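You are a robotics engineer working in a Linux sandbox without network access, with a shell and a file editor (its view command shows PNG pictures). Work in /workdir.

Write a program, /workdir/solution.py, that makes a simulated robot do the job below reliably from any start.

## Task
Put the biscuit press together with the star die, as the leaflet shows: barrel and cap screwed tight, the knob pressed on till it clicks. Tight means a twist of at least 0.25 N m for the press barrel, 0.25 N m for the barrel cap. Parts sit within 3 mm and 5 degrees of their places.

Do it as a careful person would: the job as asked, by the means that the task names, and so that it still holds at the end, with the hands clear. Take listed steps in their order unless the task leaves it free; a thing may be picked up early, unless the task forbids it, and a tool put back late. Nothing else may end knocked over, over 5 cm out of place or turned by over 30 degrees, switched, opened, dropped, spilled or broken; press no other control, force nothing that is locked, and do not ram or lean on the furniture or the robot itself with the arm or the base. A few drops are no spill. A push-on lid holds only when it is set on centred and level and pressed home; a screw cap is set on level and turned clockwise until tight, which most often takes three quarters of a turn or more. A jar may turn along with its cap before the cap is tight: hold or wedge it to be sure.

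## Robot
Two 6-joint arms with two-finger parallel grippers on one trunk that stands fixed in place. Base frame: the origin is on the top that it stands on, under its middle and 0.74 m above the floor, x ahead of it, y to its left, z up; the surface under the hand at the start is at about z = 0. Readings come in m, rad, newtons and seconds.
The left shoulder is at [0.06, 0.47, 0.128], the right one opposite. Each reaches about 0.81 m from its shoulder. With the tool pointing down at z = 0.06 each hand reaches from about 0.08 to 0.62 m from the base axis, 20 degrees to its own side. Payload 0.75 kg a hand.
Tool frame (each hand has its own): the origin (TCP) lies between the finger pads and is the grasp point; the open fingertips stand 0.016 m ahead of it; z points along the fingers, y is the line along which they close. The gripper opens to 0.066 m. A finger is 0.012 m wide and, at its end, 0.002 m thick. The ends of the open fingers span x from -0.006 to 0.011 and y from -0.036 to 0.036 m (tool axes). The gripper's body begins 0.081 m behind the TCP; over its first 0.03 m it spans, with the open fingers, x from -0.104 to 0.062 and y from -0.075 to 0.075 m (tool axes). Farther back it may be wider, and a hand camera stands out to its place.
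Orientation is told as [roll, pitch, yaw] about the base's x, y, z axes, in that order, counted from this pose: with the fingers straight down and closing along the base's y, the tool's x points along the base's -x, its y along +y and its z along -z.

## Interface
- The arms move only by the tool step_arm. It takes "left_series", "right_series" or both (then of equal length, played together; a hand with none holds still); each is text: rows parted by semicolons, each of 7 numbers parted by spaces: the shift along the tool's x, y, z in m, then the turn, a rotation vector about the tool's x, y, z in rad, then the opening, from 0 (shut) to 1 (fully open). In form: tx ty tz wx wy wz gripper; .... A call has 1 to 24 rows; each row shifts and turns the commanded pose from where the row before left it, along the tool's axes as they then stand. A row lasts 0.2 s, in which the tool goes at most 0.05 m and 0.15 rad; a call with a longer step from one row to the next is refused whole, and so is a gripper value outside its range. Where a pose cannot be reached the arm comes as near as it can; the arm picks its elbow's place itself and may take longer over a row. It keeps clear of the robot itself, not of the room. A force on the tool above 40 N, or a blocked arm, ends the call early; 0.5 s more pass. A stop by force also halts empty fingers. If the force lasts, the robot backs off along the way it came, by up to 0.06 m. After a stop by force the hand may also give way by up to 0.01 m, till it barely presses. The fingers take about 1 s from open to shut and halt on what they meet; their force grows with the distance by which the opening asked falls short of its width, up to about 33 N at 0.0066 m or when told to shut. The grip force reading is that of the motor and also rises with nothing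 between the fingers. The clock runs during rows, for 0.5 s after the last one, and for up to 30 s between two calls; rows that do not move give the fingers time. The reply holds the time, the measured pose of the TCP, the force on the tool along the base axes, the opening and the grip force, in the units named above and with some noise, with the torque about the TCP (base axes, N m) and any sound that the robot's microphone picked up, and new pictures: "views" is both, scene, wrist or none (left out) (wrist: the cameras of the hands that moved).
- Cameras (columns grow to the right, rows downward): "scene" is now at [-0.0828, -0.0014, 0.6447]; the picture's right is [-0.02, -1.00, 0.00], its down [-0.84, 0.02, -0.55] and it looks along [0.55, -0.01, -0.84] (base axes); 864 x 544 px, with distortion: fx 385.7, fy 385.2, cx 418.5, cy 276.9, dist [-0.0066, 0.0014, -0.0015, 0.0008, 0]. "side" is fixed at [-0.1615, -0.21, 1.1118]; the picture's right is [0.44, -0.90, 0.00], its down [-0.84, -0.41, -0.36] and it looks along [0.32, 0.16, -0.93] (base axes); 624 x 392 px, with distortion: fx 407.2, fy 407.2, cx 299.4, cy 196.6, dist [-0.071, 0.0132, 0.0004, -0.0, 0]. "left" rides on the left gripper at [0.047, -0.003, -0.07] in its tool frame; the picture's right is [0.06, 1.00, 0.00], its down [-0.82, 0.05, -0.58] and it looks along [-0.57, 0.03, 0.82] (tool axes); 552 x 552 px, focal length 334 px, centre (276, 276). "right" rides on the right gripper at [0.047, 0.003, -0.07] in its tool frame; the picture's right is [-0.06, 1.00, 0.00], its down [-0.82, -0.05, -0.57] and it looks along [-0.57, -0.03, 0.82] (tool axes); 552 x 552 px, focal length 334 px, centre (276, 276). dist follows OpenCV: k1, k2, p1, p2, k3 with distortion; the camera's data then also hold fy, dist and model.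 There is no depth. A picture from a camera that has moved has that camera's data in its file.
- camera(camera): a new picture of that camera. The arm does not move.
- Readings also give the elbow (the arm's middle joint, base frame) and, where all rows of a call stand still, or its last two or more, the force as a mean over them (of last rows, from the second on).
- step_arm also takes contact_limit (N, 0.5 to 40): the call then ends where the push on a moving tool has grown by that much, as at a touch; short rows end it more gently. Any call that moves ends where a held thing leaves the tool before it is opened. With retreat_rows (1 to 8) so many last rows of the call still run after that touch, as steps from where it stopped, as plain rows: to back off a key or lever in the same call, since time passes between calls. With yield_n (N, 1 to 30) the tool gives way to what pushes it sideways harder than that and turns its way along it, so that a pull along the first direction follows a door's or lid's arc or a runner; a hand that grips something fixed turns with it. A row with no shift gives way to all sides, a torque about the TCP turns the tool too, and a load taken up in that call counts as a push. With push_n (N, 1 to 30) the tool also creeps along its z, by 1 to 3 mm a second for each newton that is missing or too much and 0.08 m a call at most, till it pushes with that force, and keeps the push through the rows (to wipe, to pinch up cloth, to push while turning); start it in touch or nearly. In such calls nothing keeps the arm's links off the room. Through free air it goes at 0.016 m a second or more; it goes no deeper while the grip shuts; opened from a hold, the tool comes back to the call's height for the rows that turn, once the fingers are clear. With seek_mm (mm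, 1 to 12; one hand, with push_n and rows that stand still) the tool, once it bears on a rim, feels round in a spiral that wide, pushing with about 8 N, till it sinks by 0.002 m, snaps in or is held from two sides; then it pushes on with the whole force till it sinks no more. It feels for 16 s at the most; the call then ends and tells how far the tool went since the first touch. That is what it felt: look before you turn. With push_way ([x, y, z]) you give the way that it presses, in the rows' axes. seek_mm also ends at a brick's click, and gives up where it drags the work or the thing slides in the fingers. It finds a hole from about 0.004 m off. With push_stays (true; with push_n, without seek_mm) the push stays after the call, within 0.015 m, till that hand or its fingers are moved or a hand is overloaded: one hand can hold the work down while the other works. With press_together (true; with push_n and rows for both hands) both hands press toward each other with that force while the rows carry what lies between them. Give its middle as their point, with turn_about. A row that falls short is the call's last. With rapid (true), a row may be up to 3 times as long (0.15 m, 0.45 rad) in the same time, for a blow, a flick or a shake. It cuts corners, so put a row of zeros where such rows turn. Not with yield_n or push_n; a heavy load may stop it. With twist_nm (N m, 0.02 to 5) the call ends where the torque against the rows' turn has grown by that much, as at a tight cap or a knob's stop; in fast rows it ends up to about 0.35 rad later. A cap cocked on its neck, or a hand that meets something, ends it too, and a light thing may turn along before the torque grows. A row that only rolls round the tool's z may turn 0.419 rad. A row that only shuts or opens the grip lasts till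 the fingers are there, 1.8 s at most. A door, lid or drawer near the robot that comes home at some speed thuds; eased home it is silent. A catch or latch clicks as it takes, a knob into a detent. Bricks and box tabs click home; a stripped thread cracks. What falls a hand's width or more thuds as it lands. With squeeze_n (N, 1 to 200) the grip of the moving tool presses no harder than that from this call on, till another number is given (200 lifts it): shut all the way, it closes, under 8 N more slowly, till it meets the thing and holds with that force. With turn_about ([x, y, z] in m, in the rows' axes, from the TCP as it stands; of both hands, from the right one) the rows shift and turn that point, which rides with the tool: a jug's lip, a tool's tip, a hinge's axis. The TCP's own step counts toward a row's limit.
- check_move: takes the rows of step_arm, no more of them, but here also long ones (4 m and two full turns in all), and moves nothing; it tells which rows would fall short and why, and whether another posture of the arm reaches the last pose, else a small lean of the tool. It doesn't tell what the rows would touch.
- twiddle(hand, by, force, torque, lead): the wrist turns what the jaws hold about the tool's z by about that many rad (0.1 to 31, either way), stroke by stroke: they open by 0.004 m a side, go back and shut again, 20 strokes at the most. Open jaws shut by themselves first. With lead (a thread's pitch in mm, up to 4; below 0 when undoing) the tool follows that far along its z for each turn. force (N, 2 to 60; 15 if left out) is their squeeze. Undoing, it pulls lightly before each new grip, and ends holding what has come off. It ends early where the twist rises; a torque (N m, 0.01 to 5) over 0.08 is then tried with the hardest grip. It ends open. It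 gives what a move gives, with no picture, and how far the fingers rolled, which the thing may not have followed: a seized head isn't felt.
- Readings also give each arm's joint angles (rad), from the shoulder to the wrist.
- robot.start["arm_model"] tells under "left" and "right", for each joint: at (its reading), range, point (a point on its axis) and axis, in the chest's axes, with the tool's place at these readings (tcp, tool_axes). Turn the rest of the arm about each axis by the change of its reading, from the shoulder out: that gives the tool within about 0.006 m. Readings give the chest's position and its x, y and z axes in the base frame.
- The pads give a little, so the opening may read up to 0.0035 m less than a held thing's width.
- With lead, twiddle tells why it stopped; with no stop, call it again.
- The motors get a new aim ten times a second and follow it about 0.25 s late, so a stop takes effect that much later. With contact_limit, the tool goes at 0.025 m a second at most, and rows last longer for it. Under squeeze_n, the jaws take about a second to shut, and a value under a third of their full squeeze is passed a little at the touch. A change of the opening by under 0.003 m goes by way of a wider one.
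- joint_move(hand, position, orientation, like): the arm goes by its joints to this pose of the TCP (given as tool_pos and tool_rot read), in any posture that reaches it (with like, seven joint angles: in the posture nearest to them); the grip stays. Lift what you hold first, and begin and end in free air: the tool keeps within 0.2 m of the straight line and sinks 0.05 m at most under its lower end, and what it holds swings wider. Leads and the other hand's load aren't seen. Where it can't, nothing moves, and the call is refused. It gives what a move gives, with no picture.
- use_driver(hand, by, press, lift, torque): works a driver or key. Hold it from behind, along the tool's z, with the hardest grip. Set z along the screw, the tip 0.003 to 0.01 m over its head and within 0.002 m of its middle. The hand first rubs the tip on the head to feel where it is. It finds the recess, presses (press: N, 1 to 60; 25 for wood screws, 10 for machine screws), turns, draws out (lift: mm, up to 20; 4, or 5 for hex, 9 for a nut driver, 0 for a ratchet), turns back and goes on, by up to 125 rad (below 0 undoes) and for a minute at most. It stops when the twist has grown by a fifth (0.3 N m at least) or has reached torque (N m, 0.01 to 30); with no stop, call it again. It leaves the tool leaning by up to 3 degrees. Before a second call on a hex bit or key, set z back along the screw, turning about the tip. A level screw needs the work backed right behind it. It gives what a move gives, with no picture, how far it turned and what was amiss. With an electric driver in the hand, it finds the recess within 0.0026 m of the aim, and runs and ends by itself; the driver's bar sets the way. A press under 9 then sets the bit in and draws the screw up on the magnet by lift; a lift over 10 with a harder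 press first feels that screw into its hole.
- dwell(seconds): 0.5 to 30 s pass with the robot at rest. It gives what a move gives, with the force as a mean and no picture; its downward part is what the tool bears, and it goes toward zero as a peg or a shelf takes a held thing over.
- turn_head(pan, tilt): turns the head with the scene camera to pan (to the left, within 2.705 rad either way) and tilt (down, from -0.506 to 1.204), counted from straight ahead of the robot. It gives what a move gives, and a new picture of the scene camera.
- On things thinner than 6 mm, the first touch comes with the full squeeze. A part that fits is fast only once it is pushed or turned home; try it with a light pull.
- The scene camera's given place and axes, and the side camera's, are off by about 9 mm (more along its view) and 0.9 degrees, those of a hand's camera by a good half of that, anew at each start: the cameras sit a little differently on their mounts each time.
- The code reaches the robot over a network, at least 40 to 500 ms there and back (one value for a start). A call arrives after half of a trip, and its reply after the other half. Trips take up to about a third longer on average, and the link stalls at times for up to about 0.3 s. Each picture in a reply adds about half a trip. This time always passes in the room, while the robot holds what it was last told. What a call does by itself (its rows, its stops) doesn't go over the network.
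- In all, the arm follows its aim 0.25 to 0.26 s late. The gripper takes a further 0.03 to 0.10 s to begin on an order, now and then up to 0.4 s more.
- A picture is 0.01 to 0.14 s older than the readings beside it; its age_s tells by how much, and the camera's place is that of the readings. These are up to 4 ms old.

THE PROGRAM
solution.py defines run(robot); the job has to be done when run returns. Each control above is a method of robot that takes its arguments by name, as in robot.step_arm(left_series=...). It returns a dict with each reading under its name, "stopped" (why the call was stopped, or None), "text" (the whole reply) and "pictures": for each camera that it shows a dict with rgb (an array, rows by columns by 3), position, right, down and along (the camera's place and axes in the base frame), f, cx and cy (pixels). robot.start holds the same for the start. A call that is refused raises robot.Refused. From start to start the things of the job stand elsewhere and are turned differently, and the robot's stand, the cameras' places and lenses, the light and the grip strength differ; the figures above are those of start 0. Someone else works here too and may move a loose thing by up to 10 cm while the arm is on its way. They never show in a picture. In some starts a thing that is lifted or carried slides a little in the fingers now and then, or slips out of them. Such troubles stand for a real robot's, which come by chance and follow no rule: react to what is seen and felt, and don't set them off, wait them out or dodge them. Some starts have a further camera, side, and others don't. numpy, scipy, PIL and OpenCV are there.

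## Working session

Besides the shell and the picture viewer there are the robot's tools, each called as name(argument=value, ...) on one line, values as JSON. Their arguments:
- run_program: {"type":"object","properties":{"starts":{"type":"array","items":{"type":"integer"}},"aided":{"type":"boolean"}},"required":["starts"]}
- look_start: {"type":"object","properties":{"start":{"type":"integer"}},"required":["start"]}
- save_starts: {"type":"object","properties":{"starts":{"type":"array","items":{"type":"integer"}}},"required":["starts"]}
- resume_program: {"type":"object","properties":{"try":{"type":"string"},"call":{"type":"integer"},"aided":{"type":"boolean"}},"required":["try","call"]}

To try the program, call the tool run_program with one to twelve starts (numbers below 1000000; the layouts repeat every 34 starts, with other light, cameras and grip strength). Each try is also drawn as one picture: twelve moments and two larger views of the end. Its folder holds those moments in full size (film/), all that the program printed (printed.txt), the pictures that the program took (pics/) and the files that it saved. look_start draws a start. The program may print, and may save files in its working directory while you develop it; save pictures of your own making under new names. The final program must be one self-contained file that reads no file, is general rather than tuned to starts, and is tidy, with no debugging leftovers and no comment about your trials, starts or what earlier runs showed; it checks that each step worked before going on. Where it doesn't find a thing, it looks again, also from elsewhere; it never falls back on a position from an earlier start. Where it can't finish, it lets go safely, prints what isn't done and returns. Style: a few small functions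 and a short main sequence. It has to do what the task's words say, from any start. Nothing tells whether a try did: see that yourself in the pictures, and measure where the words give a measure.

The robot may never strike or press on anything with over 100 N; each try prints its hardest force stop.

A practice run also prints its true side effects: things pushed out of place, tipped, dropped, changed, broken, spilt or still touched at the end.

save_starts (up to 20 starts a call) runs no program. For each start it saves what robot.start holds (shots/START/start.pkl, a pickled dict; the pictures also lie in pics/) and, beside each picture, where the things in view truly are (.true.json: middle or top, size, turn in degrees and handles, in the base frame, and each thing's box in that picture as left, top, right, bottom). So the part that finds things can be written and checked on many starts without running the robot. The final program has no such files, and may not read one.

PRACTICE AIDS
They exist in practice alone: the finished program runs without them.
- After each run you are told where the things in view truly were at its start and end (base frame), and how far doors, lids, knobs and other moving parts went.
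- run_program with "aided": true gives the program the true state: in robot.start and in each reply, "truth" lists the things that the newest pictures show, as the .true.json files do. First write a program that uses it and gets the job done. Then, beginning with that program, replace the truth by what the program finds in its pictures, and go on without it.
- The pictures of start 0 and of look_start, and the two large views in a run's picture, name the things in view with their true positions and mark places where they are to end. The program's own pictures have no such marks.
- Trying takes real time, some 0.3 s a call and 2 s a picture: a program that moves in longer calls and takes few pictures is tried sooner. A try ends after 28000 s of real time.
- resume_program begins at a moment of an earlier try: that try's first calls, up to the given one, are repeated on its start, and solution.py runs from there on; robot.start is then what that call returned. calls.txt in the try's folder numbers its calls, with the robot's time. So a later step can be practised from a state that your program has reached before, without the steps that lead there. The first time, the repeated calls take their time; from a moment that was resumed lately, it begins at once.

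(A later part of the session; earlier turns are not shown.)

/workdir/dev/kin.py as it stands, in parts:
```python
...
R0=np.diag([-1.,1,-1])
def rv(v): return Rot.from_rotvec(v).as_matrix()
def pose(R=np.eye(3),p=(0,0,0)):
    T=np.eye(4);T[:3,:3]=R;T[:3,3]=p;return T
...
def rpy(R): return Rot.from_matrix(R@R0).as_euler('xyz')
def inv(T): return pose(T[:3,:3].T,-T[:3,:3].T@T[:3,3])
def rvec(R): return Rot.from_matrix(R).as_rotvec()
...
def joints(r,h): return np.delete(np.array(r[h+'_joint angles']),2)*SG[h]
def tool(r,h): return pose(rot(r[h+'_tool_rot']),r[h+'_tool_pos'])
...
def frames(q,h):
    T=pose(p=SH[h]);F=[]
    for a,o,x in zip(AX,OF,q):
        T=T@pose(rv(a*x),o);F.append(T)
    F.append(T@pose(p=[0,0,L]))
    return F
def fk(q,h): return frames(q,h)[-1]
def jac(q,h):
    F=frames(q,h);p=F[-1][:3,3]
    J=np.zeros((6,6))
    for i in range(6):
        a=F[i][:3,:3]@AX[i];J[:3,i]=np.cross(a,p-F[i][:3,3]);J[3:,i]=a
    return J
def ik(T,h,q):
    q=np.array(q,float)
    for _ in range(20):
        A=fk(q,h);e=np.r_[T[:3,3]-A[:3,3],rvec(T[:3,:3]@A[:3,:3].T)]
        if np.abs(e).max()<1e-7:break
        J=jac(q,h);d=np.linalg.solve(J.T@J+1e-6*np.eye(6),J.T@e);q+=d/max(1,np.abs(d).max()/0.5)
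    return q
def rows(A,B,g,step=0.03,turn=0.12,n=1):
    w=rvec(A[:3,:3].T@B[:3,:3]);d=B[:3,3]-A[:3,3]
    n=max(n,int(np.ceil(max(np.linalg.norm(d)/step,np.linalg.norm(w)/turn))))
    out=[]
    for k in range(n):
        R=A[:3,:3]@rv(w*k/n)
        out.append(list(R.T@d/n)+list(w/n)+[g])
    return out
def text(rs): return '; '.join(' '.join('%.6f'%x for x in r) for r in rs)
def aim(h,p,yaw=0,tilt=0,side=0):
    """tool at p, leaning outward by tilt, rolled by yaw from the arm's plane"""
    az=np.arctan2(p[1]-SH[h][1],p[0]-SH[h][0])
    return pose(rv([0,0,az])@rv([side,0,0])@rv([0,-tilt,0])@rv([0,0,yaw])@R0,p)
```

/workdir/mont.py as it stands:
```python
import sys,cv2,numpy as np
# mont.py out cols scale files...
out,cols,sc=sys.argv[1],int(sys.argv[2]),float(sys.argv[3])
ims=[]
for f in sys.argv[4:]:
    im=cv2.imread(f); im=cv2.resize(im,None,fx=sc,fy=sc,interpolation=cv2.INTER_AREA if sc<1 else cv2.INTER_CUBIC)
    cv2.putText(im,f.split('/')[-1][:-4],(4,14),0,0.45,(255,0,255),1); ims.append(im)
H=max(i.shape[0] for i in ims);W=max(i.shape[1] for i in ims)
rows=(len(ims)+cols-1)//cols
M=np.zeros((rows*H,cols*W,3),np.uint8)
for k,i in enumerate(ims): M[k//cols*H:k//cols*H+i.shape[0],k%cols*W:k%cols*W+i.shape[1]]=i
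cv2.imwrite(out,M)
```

View /workdir/v/a.png

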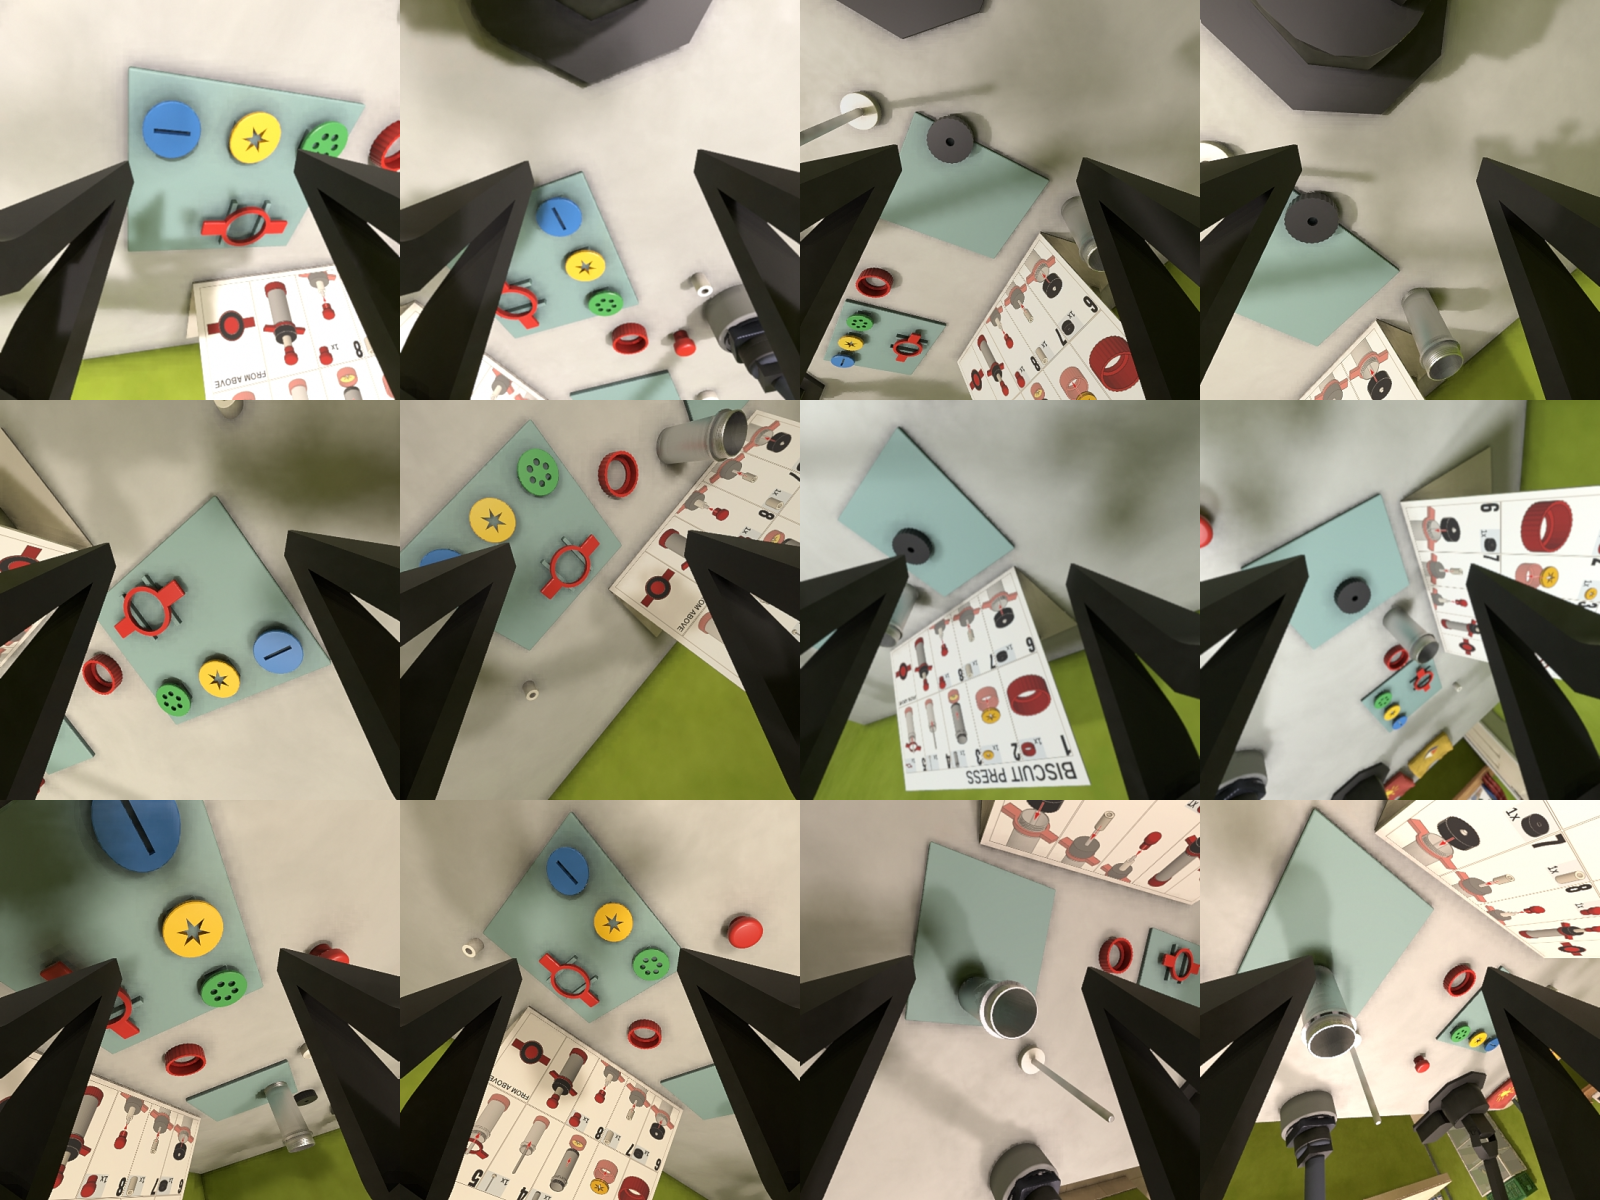

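View /workdir/v/b.png

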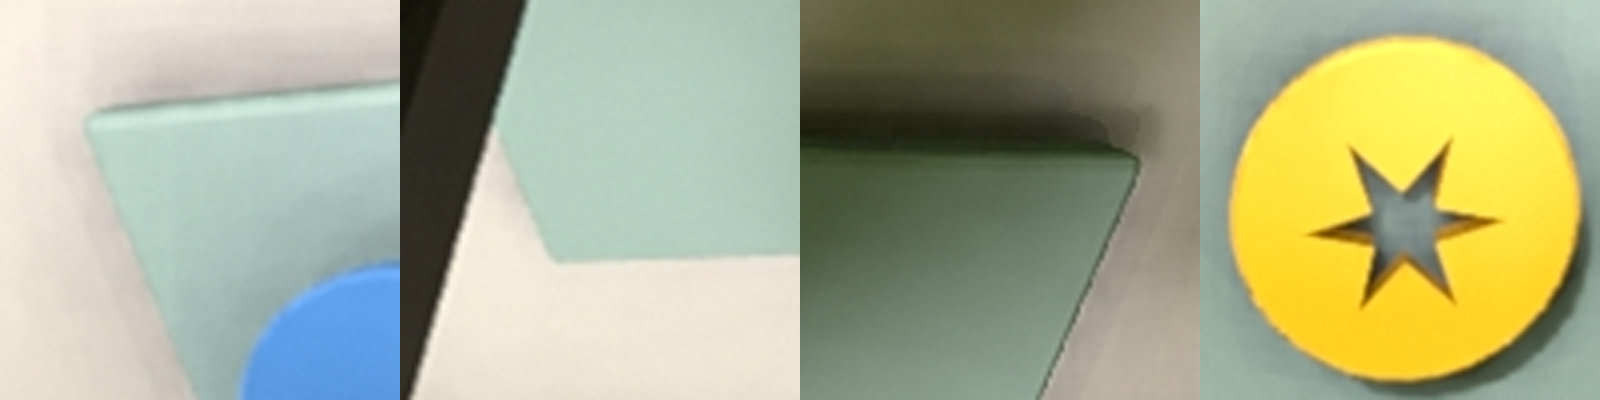

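```bash
cd /workdir; cat > dev/boardfit.py <<'E'
import sys,pickle,cv2;sys.path.insert(0,'/workdir/dev')
from kin import *
from scipy.optimize import least_squares
np.set_printoptions(precision=3,suppress=True,linewidth=200)
def campose(p):
    R=np.c_[p['right'],p['down'],p['along']];return pose(Rot.from_matrix(R).as_matrix(),p['position'])
def proj(C,P,f=333.5,c=275.5):
    v=(P-C[:3,3])@C[:3,:3];return v[...,:2]/v[...,2:]*f+c,v[...,2]
def samp(im,uv): 
    s=uv.shape[:-1];u=uv.reshape(-1,1,2).astype(np.float32) if uv.ndim==2 else uv.astype(np.float32)
    return cv2.remap(im,u,None,cv2.INTER_LINEAR,borderMode=cv2.BORDER_CONSTANT,borderValue=np.nan).reshape(s+im.shape[2:])
def teal(rgb):
    a=cv2.GaussianBlur(rgb.astype(np.float32),(0,0),0.7)+4
    s=np.log(a[...,1]/a[...,0]);b=np.log(a[...,2]/a[...,1]);g=a.mean(2)
    s[(g<45)|(b<-0.7)|(s<-0.35)|(s>0.55)]=np.nan
    return s
def board_pts(B,size,C):
    P=[];N=[]
    for k in range(4):
        n=np.array([[1,0,0],[0,1,0],[-1,0,0],[0,-1,0]][k],float);t=np.array([-n[1],n[0],0])
        half=abs(n[:2]@size)/2;ln=abs(t[:2]@size)/2-0.006
        nw=B[:3,:3]@n;m=B[:3,3]+nw*half
        vis=(C[:3,3]-m)@nw>0
        for s in np.linspace(-ln,ln,24):
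            p=m+B[:3,:3]@t*s;p[2]=0 if vis else 0.008
            P.append(p);N.append(np.r_[nw,vis])
    return np.array(P),np.array(N)
def measure(S,C,P,N,w):
    uv,z=proj(C,P);t=proj(C,P+np.cross(N[:,:3],[0,0,1])*1e-3)[0]-uv;n=np.c_[-t[:,1],t[:,0]];n/=np.linalg.norm(n,axis=1)[:,None]
    n*=np.sign((n*(proj(C,P+N[:,:3]*1e-3)[0]-uv)).sum(1))[:,None]
    k=4;o=np.arange(-w-k,w+k+1)
    pr=samp(S,uv[:,None]+n[:,None]*o[:,None])
    win=np.lib.stride_tricks.sliding_window_view(pr,2*k+1,axis=1)
    ins=win[...,:k-1].mean(2);out=win[...,k+2:].mean(2)
    d=np.nan_to_num(win[...,:k].mean(2)-win[...,k+1:].mean(2),nan=-1)
    j=d.argmax(1);i=np.arange(len(P));ok=(d[i,j]>0.1)&(z>0.05)
    f=(win[i,j]-out[i,j,None])/(ins[i,j]-out[i,j]+1e-9)[:,None]
    e=j-w+f[:,k-2:k+3].sum(1)-2.5
    ok&=np.abs(e-(j-w))<1.5
    return ok,uv+n*e[:,None],n
def fit(pic,boards,C0):
    S=teal(pic['rgb']);x=np.zeros(6)
    C=lambda x:C0@pose(rv(x[3:]),x[:3])
    for w,sc in((40,6),(20,3),(8,1),(4,.5),(3,.5)):
        P,N=map(np.vstack,zip(*[board_pts(B,s,C(x)) for B,s in boards]))
        ok,uv,n=measure(S,C(x),P,N,w)
        if ok.sum()<15:return None
        wt=np.where(N[ok,3]>0,0.5,1)
        r=least_squares(lambda x:np.r_[((proj(C(x),P[ok])[0]-uv[ok])*n[ok]).sum(1)*wt,x/np.r_[[.02]*3,[.1]*3]*sc*.5],x,loss='cauchy',f_scale=sc,x_scale=[.01]*3+[.03]*3)
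        x=r.x
    res=r.fun[:-6]/wt
    return dict(C=C(x),P=P[ok],N=N[ok],uv=uv[ok],n=n[ok],res=res,sd=np.sqrt(np.diag(np.linalg.inv(r.jac.T@r.jac)))*0.5)
if __name__=='__main__':
  for s in sys.argv[1:]:
    T,log=pickle.load(open(f'/workdir/runs/004_start{s}/log.pkl','rb'))
    boards=[(pose(rv([0,0,np.radians(T[b]['yaw'])]),T[b]['centre']),np.array(T[b]['size'][:2])) for b in('die board','barrel board')]
    out=[]
    for L_ in log:
        if 'g' in L_: continue
        C0=campose(L_['pic']);f=fit(L_['pic'],boards,C0)
        if f is None: continue
        E=inv(C0)@f['C'];f.update(h=L_['h'],r=L_['r'],cmd=L_['cmd'],C0=C0);out.append(f)
        if len(out)%12==0: print(L_['h'],len(f['res']),'%.2f %.2f'%(np.median(np.abs(f['res'])),np.median(f['res'][f['N'][:,3]>0])),(f['C'][:3,3]-C0[:3,3])*1e3,np.degrees(rvec(f['C'][:3,:3]@C0[:3,:3].T)),f['sd'][:3]*1e3)
    pickle.dump(out,open(f'/workdir/dev/fit{s}.pkl','wb'))
E
python3 dev/boardfit.py 0 9 12 2>&1 | grep -v -i warn
```

```text
  return _methods._mean(a, axis=axis, dtype=dtype,
  ret = ret.dtype.type(ret / rcount)
right 64 0.04 nan [-1.511 -3.873  2.202] [-0.248  1.563 -1.259] [0.933 0.785 0.21 ]
right 64 0.09 0.05 [ -6.012  -5.252 -10.456] [-0.78  -2.078 -1.443] [0.619 2.508 1.526]
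right 89 0.08 -0.01 [13.313  1.84  10.258] [-0.691  1.667 -0.542] [2.247 1.182 1.503]
right 76 0.05 nan [-1.04  -3.181  4.354] [-0.24   1.632 -1.069] [0.339 0.546 0.1  ]
right 78 0.09 0.00 [ 2.171 -5.093  5.859] [-0.538  0.507 -1.349] [0.607 0.949 0.462]
left 76 0.04 0.01 [ 0.742 -0.583 -8.693] [ 0.785 -3.628 -1.421] [0.96  0.756 0.529]
left 176 0.18 1.66 [ 6.505 -8.358  3.052] [ 2.53  -2.128 -0.809] [0.887 0.774 0.322]
left 51 0.04 -0.02 [ 4.183  0.608 -1.907] [ 1.993 -2.388 -1.272] [10.341  1.95   7.103]
left 87 0.06 2.11 [ 8.213 -2.929  0.099] [ 2.791 -1.556 -1.559] [1.267 0.902 1.179]
left 145 0.12 1.88 [ 8.965 -3.942  0.287] [ 2.55  -2.163 -1.073] [1.092 0.42  0.336]
right 68 0.04 nan [-1.18  -2.168  5.703] [ 3.098 -0.161 -3.171] [0.583 0.596 0.268]
right 167 0.12 0.36 [-9.     5.725  3.242] [ 2.308 -1.21  -3.103] [0.899 0.454 0.255]
right 89 0.07 0.09 [-2.527 10.321  0.907] [ 2.913 -0.742 -3.346] [0.429 0.524 0.198]
right 67 0.05 nan [-1.833 -1.235  5.726] [ 3.079 -0.54  -2.636] [1.082 1.024 0.307]
right 66 0.05 0.03 [1.481 2.275 2.549] [ 1.981 -1.075 -3.867] [0.568 0.67  0.238]
left 110 0.12 0.37 [-1.15  10.56   0.506] [-6.062  1.039 -0.854] [1.553 1.123 0.486]
left 113 0.12 2.62 [4.548 3.15  4.232] [-3.721  2.806 -0.672] [0.481 1.729 0.327]
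left 161 0.20 0.54 [0.875 5.376 3.051] [-4.034  1.426 -1.108] [1.279 0.758 0.482]
left 114 0.11 2.36 [-1.236  7.63   5.159] [-5.882  1.272  0.176] [0.51  0.864 0.217]
left 158 0.11 0.43 [2.004 9.875 1.285] [-5.65   1.835 -1.487] [1.158 0.562 0.38 ]
right 86 0.10 0.09 [-5.71   2.769  9.556] [ 2.301  1.079 -3.456] [0.309 0.602 0.206]
right 92 0.06 -0.01 [-6.313 -0.013  3.563] [ 2.251 -0.218 -2.38 ] [1.109 1.371 0.676]
right 96 0.10 0.06 [1.611 3.595 8.265] [ 1.341 -0.06  -2.7  ] [1.177 0.721 0.275]
right 95 0.17 0.19 [-3.712  0.805  7.354] [ 0.899 -0.531 -3.412] [0.536 0.359 0.174]
right 89 0.08 0.03 [0.074 5.018 8.664] [ 1.577  0.423 -2.865] [0.836 1.236 0.302]
left 75 0.12 0.59 [ 0.075 -0.777 -3.52 ] [-1.049  1.177  4.371] [0.523 0.79  0.186]
left 78 0.07 -0.01 [-3.025 -0.747 -0.807] [-1.917  1.144  4.204] [1.58  1.764 0.663]
left 121 0.23 0.13 [ 1.937 -2.601  2.013] [-0.903  2.3    4.206] [0.818 0.909 0.304]
left 71 0.05 -0.01 [-4.23  -5.463  1.875] [-1.791  1.628  4.326] [2.092 1.701 1.008]
left 63 0.07 0.64 [-3.615  0.118 -3.344] [-2.557  1.233  4.451] [1.445 1.506 0.323]
```

```bash
cd /workdir; cat > dev/ba.py <<'E'
import sys,pickle;sys.path.insert(0,'/workdir/dev')
from boardfit import *
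def grav(q,h):
    F=frames(q,h)
    M=[(1,0.793,[0.02,0,0.264]),(2,0.322,[0,0,0.1057]),(3,0.414,[0,0,0.0513]),(4,0.115,[0,0,0.047]),(5,0.65,[-0.015,0,0.03])]
    t=np.zeros(6)
    for i in range(6):
        a=F[i][:3,:3]@AX[i]
        for k,m,c in M:
            if k>=i: t[i]+=np.cross((F[k]@np.r_[c,1])[:3]-F[i][:3,3],[0,0,-9.81*m])@a
    return t
def load(s,h):
    D=[d for d in pickle.load(open(f'/workdir/dev/fit{s}.pkl','rb')) if d['h']==h]
    for d in D:
        T=tool(d['r'],h);d['T']=T;d['q']=joints(d['r'],h);d['q']=ik(T,h,d['q']);d['qc']=ik(d['cmd'],h,d['q'])
        d['g']=grav(d['q'],h);d['tau']=jac(d['q'],h).T@np.r_[d['r'][h+'_wrist_force'],d['r'][h+'_wrist_torque']]
        k=(d['N'][:,3]==0)&(np.abs(d['res'])<1.5)
        d['P'],d['uv'],d['n']=d['P'][k],d['uv'][k],d['n'][k]
    return [d for d in D if len(d['P'])>15]
def solve(D,h,use,verbose=True):
    spec=dict(off=(6,.05),mp=(3,.01),mr=(3,.02),sag=(6,.03),bl=(6,.02),bp=(3,.005),br=(3,.01),f=(1,10),gain=(6,.02),k1=(1,.05),sg=(6,.02),tau=(6,.02),c=(2,3))
    idx={};n=0;sd=[]
    for k in use: idx[k]=slice(n,n+spec[k][0]);n+=spec[k][0];sd+=[spec[k][1]]*spec[k][0]
    sd=np.array(sd)
    def g(x,k): return x[idx[k]] if k in idx else np.zeros(spec[k][0])
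    def cam(x,d):
        q=d['q']+g(x,'off')+g(x,'sag')*d['g']+g(x,'bl')*np.tanh((d['qc']-d['q'])/0.001)+g(x,'gain')*(d['q']-[0,0,1.6,0,1.5,0])+g(x,'sg')*np.tanh(d['g']/0.02)+g(x,'tau')*d['tau']
        Bs=pose(p=SH[h]+g(x,'bp'))@pose(rv(g(x,'br')))@pose(p=-SH[h])
        return Bs@fk(q,h)@inv(d['T'])@d['C0']@pose(rv(g(x,'mr')),g(x,'mp'))
    def res1(x,d,C=None):
        u=proj(cam(x,d) if C is None else C,d['P'],1,0)[0];u=u*(1+g(x,'k1')*(u**2).sum(1,keepdims=True))*(333.5+g(x,'f'))+275.5+g(x,'c')
        return ((u-d['uv'])*d['n']).sum(1)
    r=least_squares(lambda x:np.concatenate([res1(x,d)[::2] for d in D]+[x/sd]),np.zeros(n),x_scale=sd,loss='soft_l1',f_scale=1,max_nfev=25)
    e=r.fun[:-n]
    print(h,'+'.join(use),'med %.2f rms %.2f'%(np.median(abs(e)),np.sqrt(np.mean(np.minimum(e**2,25)))))
    if verbose:
        for k in use: print('    ',k,g(r.x,k)*(1 if k in('f','k1','c') else 1e3))
    return r.x,cam,res1
if __name__=='__main__':
  for s in(0,9):
    for h in('right','left'):
        D=load(s,h)
        b=['off','mp','mr']
        solve(D,h,b,0);solve(D,h,b+['sag'],0);solve(D,h,b+['sag','bl'],0);solve(D,h,b+['sag','bp','br'],0);solve(D,h,b+['sag','gain'],0)
        solve(D,h,b+['sag','bl','bp','br','gain','f','k1','sg','tau'])
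E
time python3 dev/ba.py
```

```text
right off+mp+mr med 0.44 rms 0.64
right off+mp+mr+sag med 0.32 rms 0.55
right off+mp+mr+sag+bl med 0.33 rms 0.54
right off+mp+mr+sag+bp+br med 0.14 rms 0.29
right off+mp+mr+sag+gain med 0.28 rms 0.53
right off+mp+mr+sag+bl+bp+br+gain+f+k1+sg+tau med 0.14 rms 0.28
     off [-5.803 -0.686  1.295 19.131  8.859  7.538]
     mp [-4.454 -0.608 -1.425]
     mr [-4.561 -5.763 -1.515]
     sag [-0.     0.31   0.036 -0.378 -0.677 -4.873]
     bl [ 0.011 -0.052 -0.146 -0.022  0.007 -0.239]
     bp [ 2.737 -1.798  2.898]
     br [ 0.769 -0.628 -0.231]
     gain [-0.86  -1.98   0.219 -0.215 -0.324  0.071]
     f [-0.262]
     k1 [-0.]
     sg [-0.    -0.128  0.207  0.081  0.108  0.349]
     tau [ 0.191 -0.108 -0.048 -0.574  0.049  1.223]
left off+mp+mr med 0.31 rms 0.54
left off+mp+mr+sag med 0.23 rms 0.42
left off+mp+mr+sag+bl med 0.23 rms 0.42
left off+mp+mr+sag+bp+br med 0.14 rms 0.25
left off+mp+mr+sag+gain med 0.23 rms 0.39
left off+mp+mr+sag+bl+bp+br+gain+f+k1+sg+tau med 0.12 rms 0.22
     off [-12.441  22.815  -1.478  43.239  -0.698  13.931]
     mp [ 3.304 -0.142  8.215]
     mr [ 0.928 -0.913 -2.644]
     sag [-0.    -3.365  1.016 -2.159 -3.798 -2.894]
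     bl [-0.106  0.139 -0.006  0.01   0.021 -0.053]
     bp [ 0.067 -2.735  1.816]
     br [ 4.999 -9.833 -0.479]
     gain [ 0.74  19.155 -1.139 -2.25  -2.44   0.288]
     f [-1.174]
     k1 [-0.002]
     sg [ 0.     0.098 -0.236 -0.101  0.24   0.01 ]
     tau [ 0.029  0.368 -0.118  0.182  0.2   -1.362]
right off+mp+mr med 0.46 rms 0.84
right off+mp+mr+sag med 0.34 rms 0.62
right off+mp+mr+sag+bl med 0.35 rms 0.61
right off+mp+mr+sag+bp+br med 0.14 rms 0.27
right off+mp+mr+sag+gain med 0.32 rms 0.53
right off+mp+mr+sag+bl+bp+br+gain+f+k1+sg+tau med 0.14 rms 0.26
     off [ -6.031  -1.347   4.04   18.824 -39.151  44.114]
     mp [-0.144  5.109  3.619]
     mr [-7.05   5.253  8.023]
     sag [-0.     0.681 -0.793 -3.046 -0.114 -0.62 ]
     bl [-0.112 -0.026  0.078 -0.096 -0.165 -0.032]
     bp [-6.94   0.147  3.081]
     br [ 0.693 -3.127 -0.24 ]
     gain [ 0.355 -3.489  1.189 -1.208  0.665  0.272]
     f [-0.315]
     k1 [0.]
     sg [-0.    -0.215  0.645  0.076  0.059  0.204]
     tau [-0.114  0.224  0.002 -0.378  0.096  1.559]
left off+mp+mr med 0.51 rms 0.90
left off+mp+mr+sag med 0.32 rms 0.53
left off+mp+mr+sag+bl med 0.31 rms 0.52
left off+mp+mr+sag+bp+br med 0.14 rms 0.34
left off+mp+mr+sag+gain med 0.22 rms 0.43
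left off+mp+mr+sag+bl+bp+br+gain+f+k1+sg+tau med 0.14 rms 0.32
     off [ 29.258   5.122  -4.071 -93.938 -12.572  45.611]
     mp [ 4.546 -1.85  -3.141]
     mr [-4.519  1.219  1.32 ]
     sag [-0.    -1.422  1.467 -4.567 -8.4   -8.338]
     bl [-0.031 -0.062 -0.146 -0.213 -0.107 -0.253]
     bp [-1.568  4.153  1.29 ]
     br [-2.389 -0.488  1.015]
     gain [ 1.536  9.857 -1.381 -1.347 -4.065  0.373]
     f [-1.02]
     k1 [-0.001]
     sg [-0.     0.156 -0.65  -0.048  0.202  0.243]
     tau [-0.009 -0.013 -0.016 -0.188 -0.019 -8.738]
real	0m54.733s
user	1m23.466s
sys	0m0.092s
```

```bash
cd /workdir; cat > dev/t1.py <<'E'
from ba import *
for s in(0,9,12):
    for h in('right','left'):
        D=load(s,h)
        b=['off','mp','mr','bp']
        x,_,_=solve(D,h,b,0);print('   ',x*1e3);solve(D,h,b+['sag'],0);solve(D,h,b+['br'],0)
        A=np.array([d['qc']-d['q'] for d in D]);t=np.array([d['tau'] for d in D]);G=np.array([d['g'] for d in D])
        if s!=12:
            print('  cmd-q mean',A.mean(0)*1e3,'p10',np.percentile(A,10,axis=0)*1e3,'p90',np.percentile(A,90,axis=0)*1e3)
            for j in range(6):
                X=np.c_[A[:,j],G[:,j],np.ones(len(A))];c=np.linalg.lstsq(X,t[:,j],rcond=None)[0];print('      j',j,c,'res',np.std(X@c-t[:,j]).round(3),np.std(t[:,j]).round(3)) if s==0 else 0
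E
cd dev; OMP_NUM_THREADS=1 python3 t1.py
```

```text
right off+mp+mr+bp med 0.15 rms 0.29
    [-6.882 -1.194  3.089 19.103  8.481  6.23  -4.398 -0.68  -1.674 -4.984 -6.604 -0.25   2.916 -1.506  2.969]
right off+mp+mr+bp+sag med 0.15 rms 0.29
right off+mp+mr+bp+br med 0.15 rms 0.29
  cmd-q mean [  0.091 -14.117  -4.494   0.218  -0.494  -3.61 ] p10 [ -6.579 -34.24  -16.047  -5.014  -7.612 -14.532] p90 [5.488 1.162 6.506 6.891 6.384 4.333]
      j 0 [-31.75    0.     -0.046] res 0.348 0.377
      j 1 [13.93   0.073  0.165] res 0.621 0.672
      j 2 [-263.324    0.609   -3.149] res 1.266 2.725
      j 3 [-1.696 -0.33  -0.047] res 0.227 0.232
      j 4 [107.071   0.002   0.046] res 1.464 1.576
      j 5 [-0.406  0.081  0.001] res 0.029 0.03
left off+mp+mr+bp med 0.22 rms 0.38
    [-13.904  12.668  -0.871  44.104  -1.18   13.937   2.918  -0.149   7.501   0.984  -0.175  -1.621   1.054  -1.53    3.619]
left off+mp+mr+bp+sag med 0.20 rms 0.35
left off+mp+mr+bp+br med 0.15 rms 0.26
  cmd-q mean [ 4.138 -6.29  -6.996 -1.374  0.677  5.982] p10 [ -2.871 -19.7   -16.77   -6.254  -6.696  -3.089] p90 [11.504  5.048  1.469  4.481  8.17  14.488]
      j 0 [-16.016   0.      0.082] res 0.285 0.298
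      j 1 [9.313 0.018 0.1  ] res 0.288 0.304
      j 2 [-255.094    0.156   -2.355] res 0.874 2.097
      j 3 [10.976 -0.222  0.015] res 0.231 0.242
      j 4 [34.003 -1.614  0.028] res 0.972 1.078
      j 5 [-0.969  0.06   0.004] res 0.032 0.033
right off+mp+mr+bp med 0.16 rms 0.28
    [ -5.723  -0.416   3.563  18.965 -39.63   46.926  -0.233   4.909   3.565  -7.5     6.961   5.755  -6.235   0.244   4.073]
right off+mp+mr+bp+sag med 0.15 rms 0.28
right off+mp+mr+bp+br med 0.15 rms 0.27
  cmd-q mean [  0.286 -14.757  -4.112  -1.06   -5.133   3.382] p10 [ -5.886 -29.834 -13.602  -6.808 -13.42   -4.605] p90 [ 6.05  -2.249  5.946  7.099  1.041 11.576]
left off+mp+mr+bp med 0.18 rms 0.37
    [ 29.537  -0.842  -1.394 -94.661 -14.13   45.33    4.356  -3.227  -2.628  -6.434   0.976   1.701  -2.391   5.121   3.437]
left off+mp+mr+bp+sag med 0.15 rms 0.35
left off+mp+mr+bp+br med 0.15 rms 0.35
  cmd-q mean [  3.362 -11.479  -2.738  -2.475  -4.52    3.516] p10 [ -1.589 -27.653 -11.858  -7.536 -12.527  -4.233] p90 [ 6.38   1.578  6.897  3.454  2.656 10.09 ]
right off+mp+mr+bp med 0.18 rms 0.30
    [-10.556  -2.983  -4.121  31.598 -12.261  21.527   1.321   1.307  -4.274   1.746 -10.436  18.325  -3.507  -1.463   1.533]
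right off+mp+mr+bp+sag med 0.17 rms 0.29
right off+mp+mr+bp+br med 0.18 rms 0.28
left off+mp+mr+bp med 0.16 rms 0.38
    [ 10.104   1.329   2.883 -30.698 -14.316 -60.86    0.467  -2.938   2.373   4.199  -1.651  -8.787  -1.359   0.745   3.055]
left off+mp+mr+bp+sag med 0.15 rms 0.37
left off+mp+mr+bp+br med 0.14 rms 0.35
```

```bash
cd /workdir
cat > solution.py <<'E'
import sys,pickle;sys.path.insert(0,'/workdir/dev')
from kin import *
def run(robot):
    log=[];pics=[]
    cmd={}
    def jm(h,T):
        cmd[h]=T;return robot.joint_move(hand=h,position=list(T[:3,3]),orientation=list(rpy(T[:3,:3])))
    def go(h,B,g=1,still=1):
        rs=rows(cmd[h],B,g)+[[0,0,0,0,0,0,g]]*still
        while rs:
            r=robot.step_arm(**{h+'_series':text(rs[:24])});rs=rs[24:]
            if r['stopped']:print(r['stopped'])
        cmd[h]=B;return r
    def snap(h,r):
        pics.append(dict(h=h,r={k:v for k,v in r.items() if k not in('truth','pictures')},pic=robot.camera(camera=h)['pictures'][h]))
    h='right'
    jm('left',aim('left',[0.3,0.47,0.27]))
    for P in([0.22,0,0.19],[0.2,-0.05,0.06]):
        r=jm(h,aim(h,P));q=ik(cmd[h],h,joints(r,h))
        for sgn in [1]*10+[-1]*20+[1]*20:
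            q=q+sgn*0.0012*np.array([1,1,-1,1,1,1])
            r=go(h,fk(q,h),still=0);log.append((q,ik(tool(r,h),h,q),joints(r,h),jac(q,h).T@np.r_[r[h+'_wrist_force'],r[h+'_wrist_torque']]))
    # side looks at parts
    def look(h,target,dist,az,el,g=1):
        d=np.array([np.cos(az)*np.cos(el),np.sin(az)*np.cos(el),-np.sin(el)])
        tilt=np.pi/2-el-0.45
        R=rv([0,0,az])@rv([0,-tilt,0])@R0
        r=go(h,pose(R,np.array(target)-d*dist-R@[0.047,0,-0.07]),g,3);snap(h,r)
    go(h,aim(h,[0.2,-0.2,0.15]))
    look(h,[0.178,-0.185,0.015],0.16,1.2,0.5)
    look(h,[0.178,-0.185,0.015],0.12,1.2,0.9)
    look(h,[0.288,-0.16,0.015],0.16,0.5,0.5)
    look(h,[0.288,-0.16,0.015],0.12,0.9,0.9)
    look(h,[0.174,-0.003,0.01],0.15,1.3,0.5)
    look(h,[0.174,-0.003,0.01],0.11,1.3,0.9)
    look(h,[0.096,0.035,0.015],0.16,1.9,0.5)
    go(h,aim(h,[0.15,-0.15,0.1]))
    look(h,[0.048,-0.088,0.015],0.15,1.9,0.5)
    go(h,aim(h,[0.2,-0.2,0.2]))
    h='left'
    look(h,[0.408,0.281,0.105],0.125,-0.5,0.9)
    look(h,[0.408,0.281,0.075],0.17,-0.5,0.4)
    look(h,[0.408,0.281,0.03],0.17,-0.5,0.4)
    go(h,aim(h,[0.3,0.35,0.2]))
    look(h,[0.189,0.296,0.02],0.15,-2.0,0.6)
    go(h,aim(h,[0.25,0.35,0.25]))
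    look(h,[0.084,0.276,0.15],0.11,-2.0,0.9)
    look(h,[0.084,0.276,0.14],0.15,-2.4,0.5)
    look(h,[0.084,0.276,0.03],0.2,-2.6,0.6)
    go(h,aim(h,[0.25,0.35,0.25]))
    # look at the right gripper
    for yaw,g in((0,1),(1.57,1),(-1.57,0),(2.9,0)):
        r=go('right',aim('right',[0.22,-0.12,0.12],yaw),g,6)
        look('left',[0.22,-0.12,0.17],0.27,-1.6,0.05)
    pickle.dump((log,pics),open('log.pkl','wb'))
E
```

```text
(no output)
```

run_program(starts=[0])

```text
start 0: the program ran to its end; ended at 190 s after 152 calls; force stops 0; side effects: none; picture: runs/005_start0/film.png
truly, at the start (base frame, m): die ring middle [0.174, -0.003, 0.009], turned 113.0 degrees; star die middle [0.178, -0.185, 0.019], turned 90.0 degrees; plunger middle [0.084, 0.276, 0.078], turned -90.0 degrees; finger grip middle [0.288, -0.16, 0.019], turned -90.0 degrees; stop sleeve middle [0.048, -0.088, 0.012], turned -167.0 degrees; press barrel middle [0.408, 0.281, 0.055], turned 87.0 degrees; barrel cap middle [0.189, 0.296, 0.016], turned -111.0 degrees; plunger knob middle [0.096, 0.035, 0.015], turned 46.0 degrees; ribbon die middle [0.178, -0.26, 0.019], turned 90.0 degrees; yellow t-shirt middle [0.2, -0.693, 0.011]; barrel board middle [0.238, 0.22, 0.004], turned -90.0 degrees; die board middle [0.238, -0.185, 0.008], turned -90.0 degrees
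truly, at the end (base frame, m): die ring middle [0.153, 0.01, 0.009], turned 101.0 degrees; star die middle [0.178, -0.185, 0.019], turned 90.0 degrees; plunger middle [0.084, 0.276, 0.078], turned -90.0 degrees; finger grip middle [0.288, -0.16, 0.019], turned -90.0 degrees; stop sleeve middle [0.048, -0.088, 0.012], turned -167.0 degrees; press barrel middle [0.408, 0.281, 0.055], turned 87.0 degrees; barrel cap middle [0.189, 0.296, 0.016], turned -111.0 degrees; plunger knob middle [0.096, 0.035, 0.015], turned 46.0 degrees; flower die middle [0.178, -0.11, 0.019], turned 90.0 degrees; die board middle [0.238, -0.185, 0.008], turned -90.0 degrees; ribbon die middle [0.178, -0.26, 0.019], turned 90.0 degrees; barrel board middle [0.238, 0.22, 0.004], turned -90.0 degrees; press leaflet middle [0.494, 0.018, 0.133], turned -85.0 degrees
```

```bash
cd /workdir; python3 - <<'E'
import pickle,cv2,numpy as np
log,pics=pickle.load(open('runs/005_start0/log.pkl','rb'))
ims=[p['pic']['rgb'][...,::-1] for p in pics]
c=[cv2.resize(i[70:370,126:426],(400,400),interpolation=cv2.INTER_CUBIC) for i in ims[:15]]+[np.zeros((400,400,3),np.uint8)]
cv2.imwrite('v/a.png',np.vstack([np.hstack(c[i:i+4]) for i in (0,4,8,12)]))
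g=[(255*(i/255)**0.6).astype(np.uint8) for i in ims[15:]]
cv2.imwrite('v/b.png',np.vstack([np.hstack(g[:2]),np.hstack(g[2:])]))
import matplotlib
E
python3 - <<'E'
import pickle,cv2,numpy as np
log,pics=pickle.load(open('/workdir/runs/005_start0/log.pkl','rb'))
np.set_printoptions(precision=1,suppress=True,linewidth=200)
for o in (0,50):
  q0=log[o][0]
  for k in range(o,o+50,2 if o==0 else 4): print(((log[k][0]-q0)*1e3)[0].round(1),(log[k][1]-q0)*1e3,log[k][3]*10)
E
```

```text
0.0 [-4.1  5.5 10.6  0.8 -1.3 -2.3] [ 0.9  7.4 25.2 -0.6 18.9 -0.4]
2.4 [-1.1  4.6 11.3  0.8 -1.2  0.8] [-2.5  9.6 27.4 -1.5 19.4 -0.2]
4.8 [ 1.8  5.7  9.9  0.9 -0.8  5.7] [-1.6  4.9 17.4 -1.4 14.1 -0.4]
7.2 [ 5.1 12.2  3.   1.   4.5  9. ] [ 0.5 13.6 39.1 -0.8 28.3  0.1]
9.6 [ 7.6 18.4 -3.  10.2 13.3  9.5] [ 1.1 10.  31.5 -0.1 23.8  0.1]
9.6 [ 7.9 19.1 -3.9 10.2 13.5  9.8] [-3.7 -3.1  7.7 -2.1 10.5 -0.5]
7.2 [ 7.7 19.7 -4.3  8.1 13.3  9.4] [-0.3 -3.6  4.8  0.8  8.1  0.2]
4.8 [ 7.5 19.9 -4.2  8.1 13.   9.2] [ 5.2 11.3 28.2  2.4 20.2  0.1]
2.4 [ 3.4 18.3 -1.6  7.9 10.1  3.1] [ 1.  -0.2 10.9  1.2 10.3  0.1]
0.0 [ 0.3 19.2  3.2  7.8  2.4 -1.1] [  0.3  -9.1 -16.7   0.7 -10.    0.3]
-2.4 [-0.7 19.3  4.  -1.2  1.5 -3. ] [ 2.1 -6.  -8.   0.3 -3.   0.5]
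-4.8 [-3.3 20.   2.2 -1.3  2.6 -5.6] [-0.2 -6.1 -8.  -0.6 -3.1  0.2]
-7.2 [-3.7 19.2 11.5 -8.4 -5.9 -6.6] [0.7 3.7 5.1 0.8 2.3 0.3]
-9.6 [-4.1 18.2 12.8 -8.3 -7.3 -6.1] [-0.3  2.8  1.4  0.3 -1.6  0.4]
-12.0 [ -7.2  18.6  17.9 -12.4 -14.7 -10.4] [  4.2 -15.3 -36.2   2.2 -24.4   0.2]
-12.0 [ -8.8  18.9  17.7 -12.5 -14.9 -12.1] [ -0.   -6.  -16.3   0.7 -12.1   0.2]
-9.6 [ -8.7  18.6  17.8 -13.5 -14.8 -12. ] [ 1.  -0.5 -9.3  0.8 -7.9 -0. ]
-7.2 [ -8.2  18.   14.2 -13.5  -7.6 -11.6] [-3.1 14.8 19.3 -1.1  8.6 -0.4]
-4.8 [-7.  16.  13.9 -6.4 -3.1 -8.8] [ 4.6 22.  34.1  1.4 18.3  0. ]
-2.4 [-5.5 17.3  8.1 -6.4 -0.6 -7.3] [-3.  12.  25.8 -1.9 16.5 -0.2]
0.0 [-3.8 16.7  8.4  0.7 -0.3 -4.9] [ 1.6  7.3 16.3 -0.  11.1 -0.3]
2.4 [-2.1 17.7  8.   0.8 -0.9 -3.2] [  0.8  -5.1 -12.1  -0.6  -7.5  -0.3]
4.8 [ 1.7 17.7  8.1  2.8  4.  -1.2] [ 2.8 17.5 35.6  0.4 22.8  0.2]
7.2 [ 4.1 17.3  5.   2.9  4.5  3.2] [-7.2 15.7 34.9 -3.5 23.  -0. ]
9.6 [ 5.4 19.7 -3.6  6.  12.7  4.9] [-3.9 10.6 29.6 -2.2 21.3 -0.2]
0.0 [ 1.5 43.3 -1.8 -3.3  6.3  1.4] [ -2.2  -1.2 -34.5  -0.1 -22.3   0.3]
4.8 [ 1.2 42.3 -1.2  1.2  4.7  1.3] [-2.1 11.6  0.7 -1.6 -5.1 -0.4]
9.6 [ 7.7 40.5 -2.8  9.7  6.9 15.3] [-2.5 12.5 13.4 -1.8  2.2 -0.4]
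7.2 [ 8.8 39.7 -4.1  9.6  7.  14.4] [-1.   7.8 -4.7 -1.  -8.3 -0.1]
2.4 [ 6.5 38.3 -2.8  3.5  7.3  3.6] [  0.2   3.5 -20.2   0.7 -15.5   0.3]
-2.4 [-1.2 37.3  2.3  1.  -1.9 -1.1] [  0.8   3.2 -27.    1.2 -18.8   0.5]
-7.2 [-5.  33.5  7.2  0.9 -4.9 -4.8] [ -3.    3.7 -22.5  -0.6 -17.4   0.5]
-12.0 [ -7.7  27.3  17.4 -11.4 -12.9  -3.4] [  3.4   7.8 -18.2   1.8 -15.7   0.1]
-9.6 [ -9.8  24.9  20.2 -11.7 -11.5 -12.3] [ 2.1 12.8  8.9  0.1 -1.3 -0.3]
-4.8 [ -6.   23.5  16.1 -11.3  -7.9  -2.7] [-2.3 18.  23.4 -2.   6.6 -0.6]
0.0 [-3.6 22.9 13.8 -1.2 -6.9 -2.6] [-4.8  7.4  5.6 -2.6 -0.3 -0.2]
4.8 [ 1.5 22.8 10.9  4.6 -4.   4.1] [-0.8 14.2 24.3 -1.   9.1 -0.2]
9.6 [ 7.1 22.4  0.7  9.1 10.6  8. ] [-1.  10.4 30.3 -1.5 15.3 -0.8]Traceback (most recent call last):
  File "<stdin>", line 8, in <module>
ModuleNotFoundError: No module named 'matplotlib'
```

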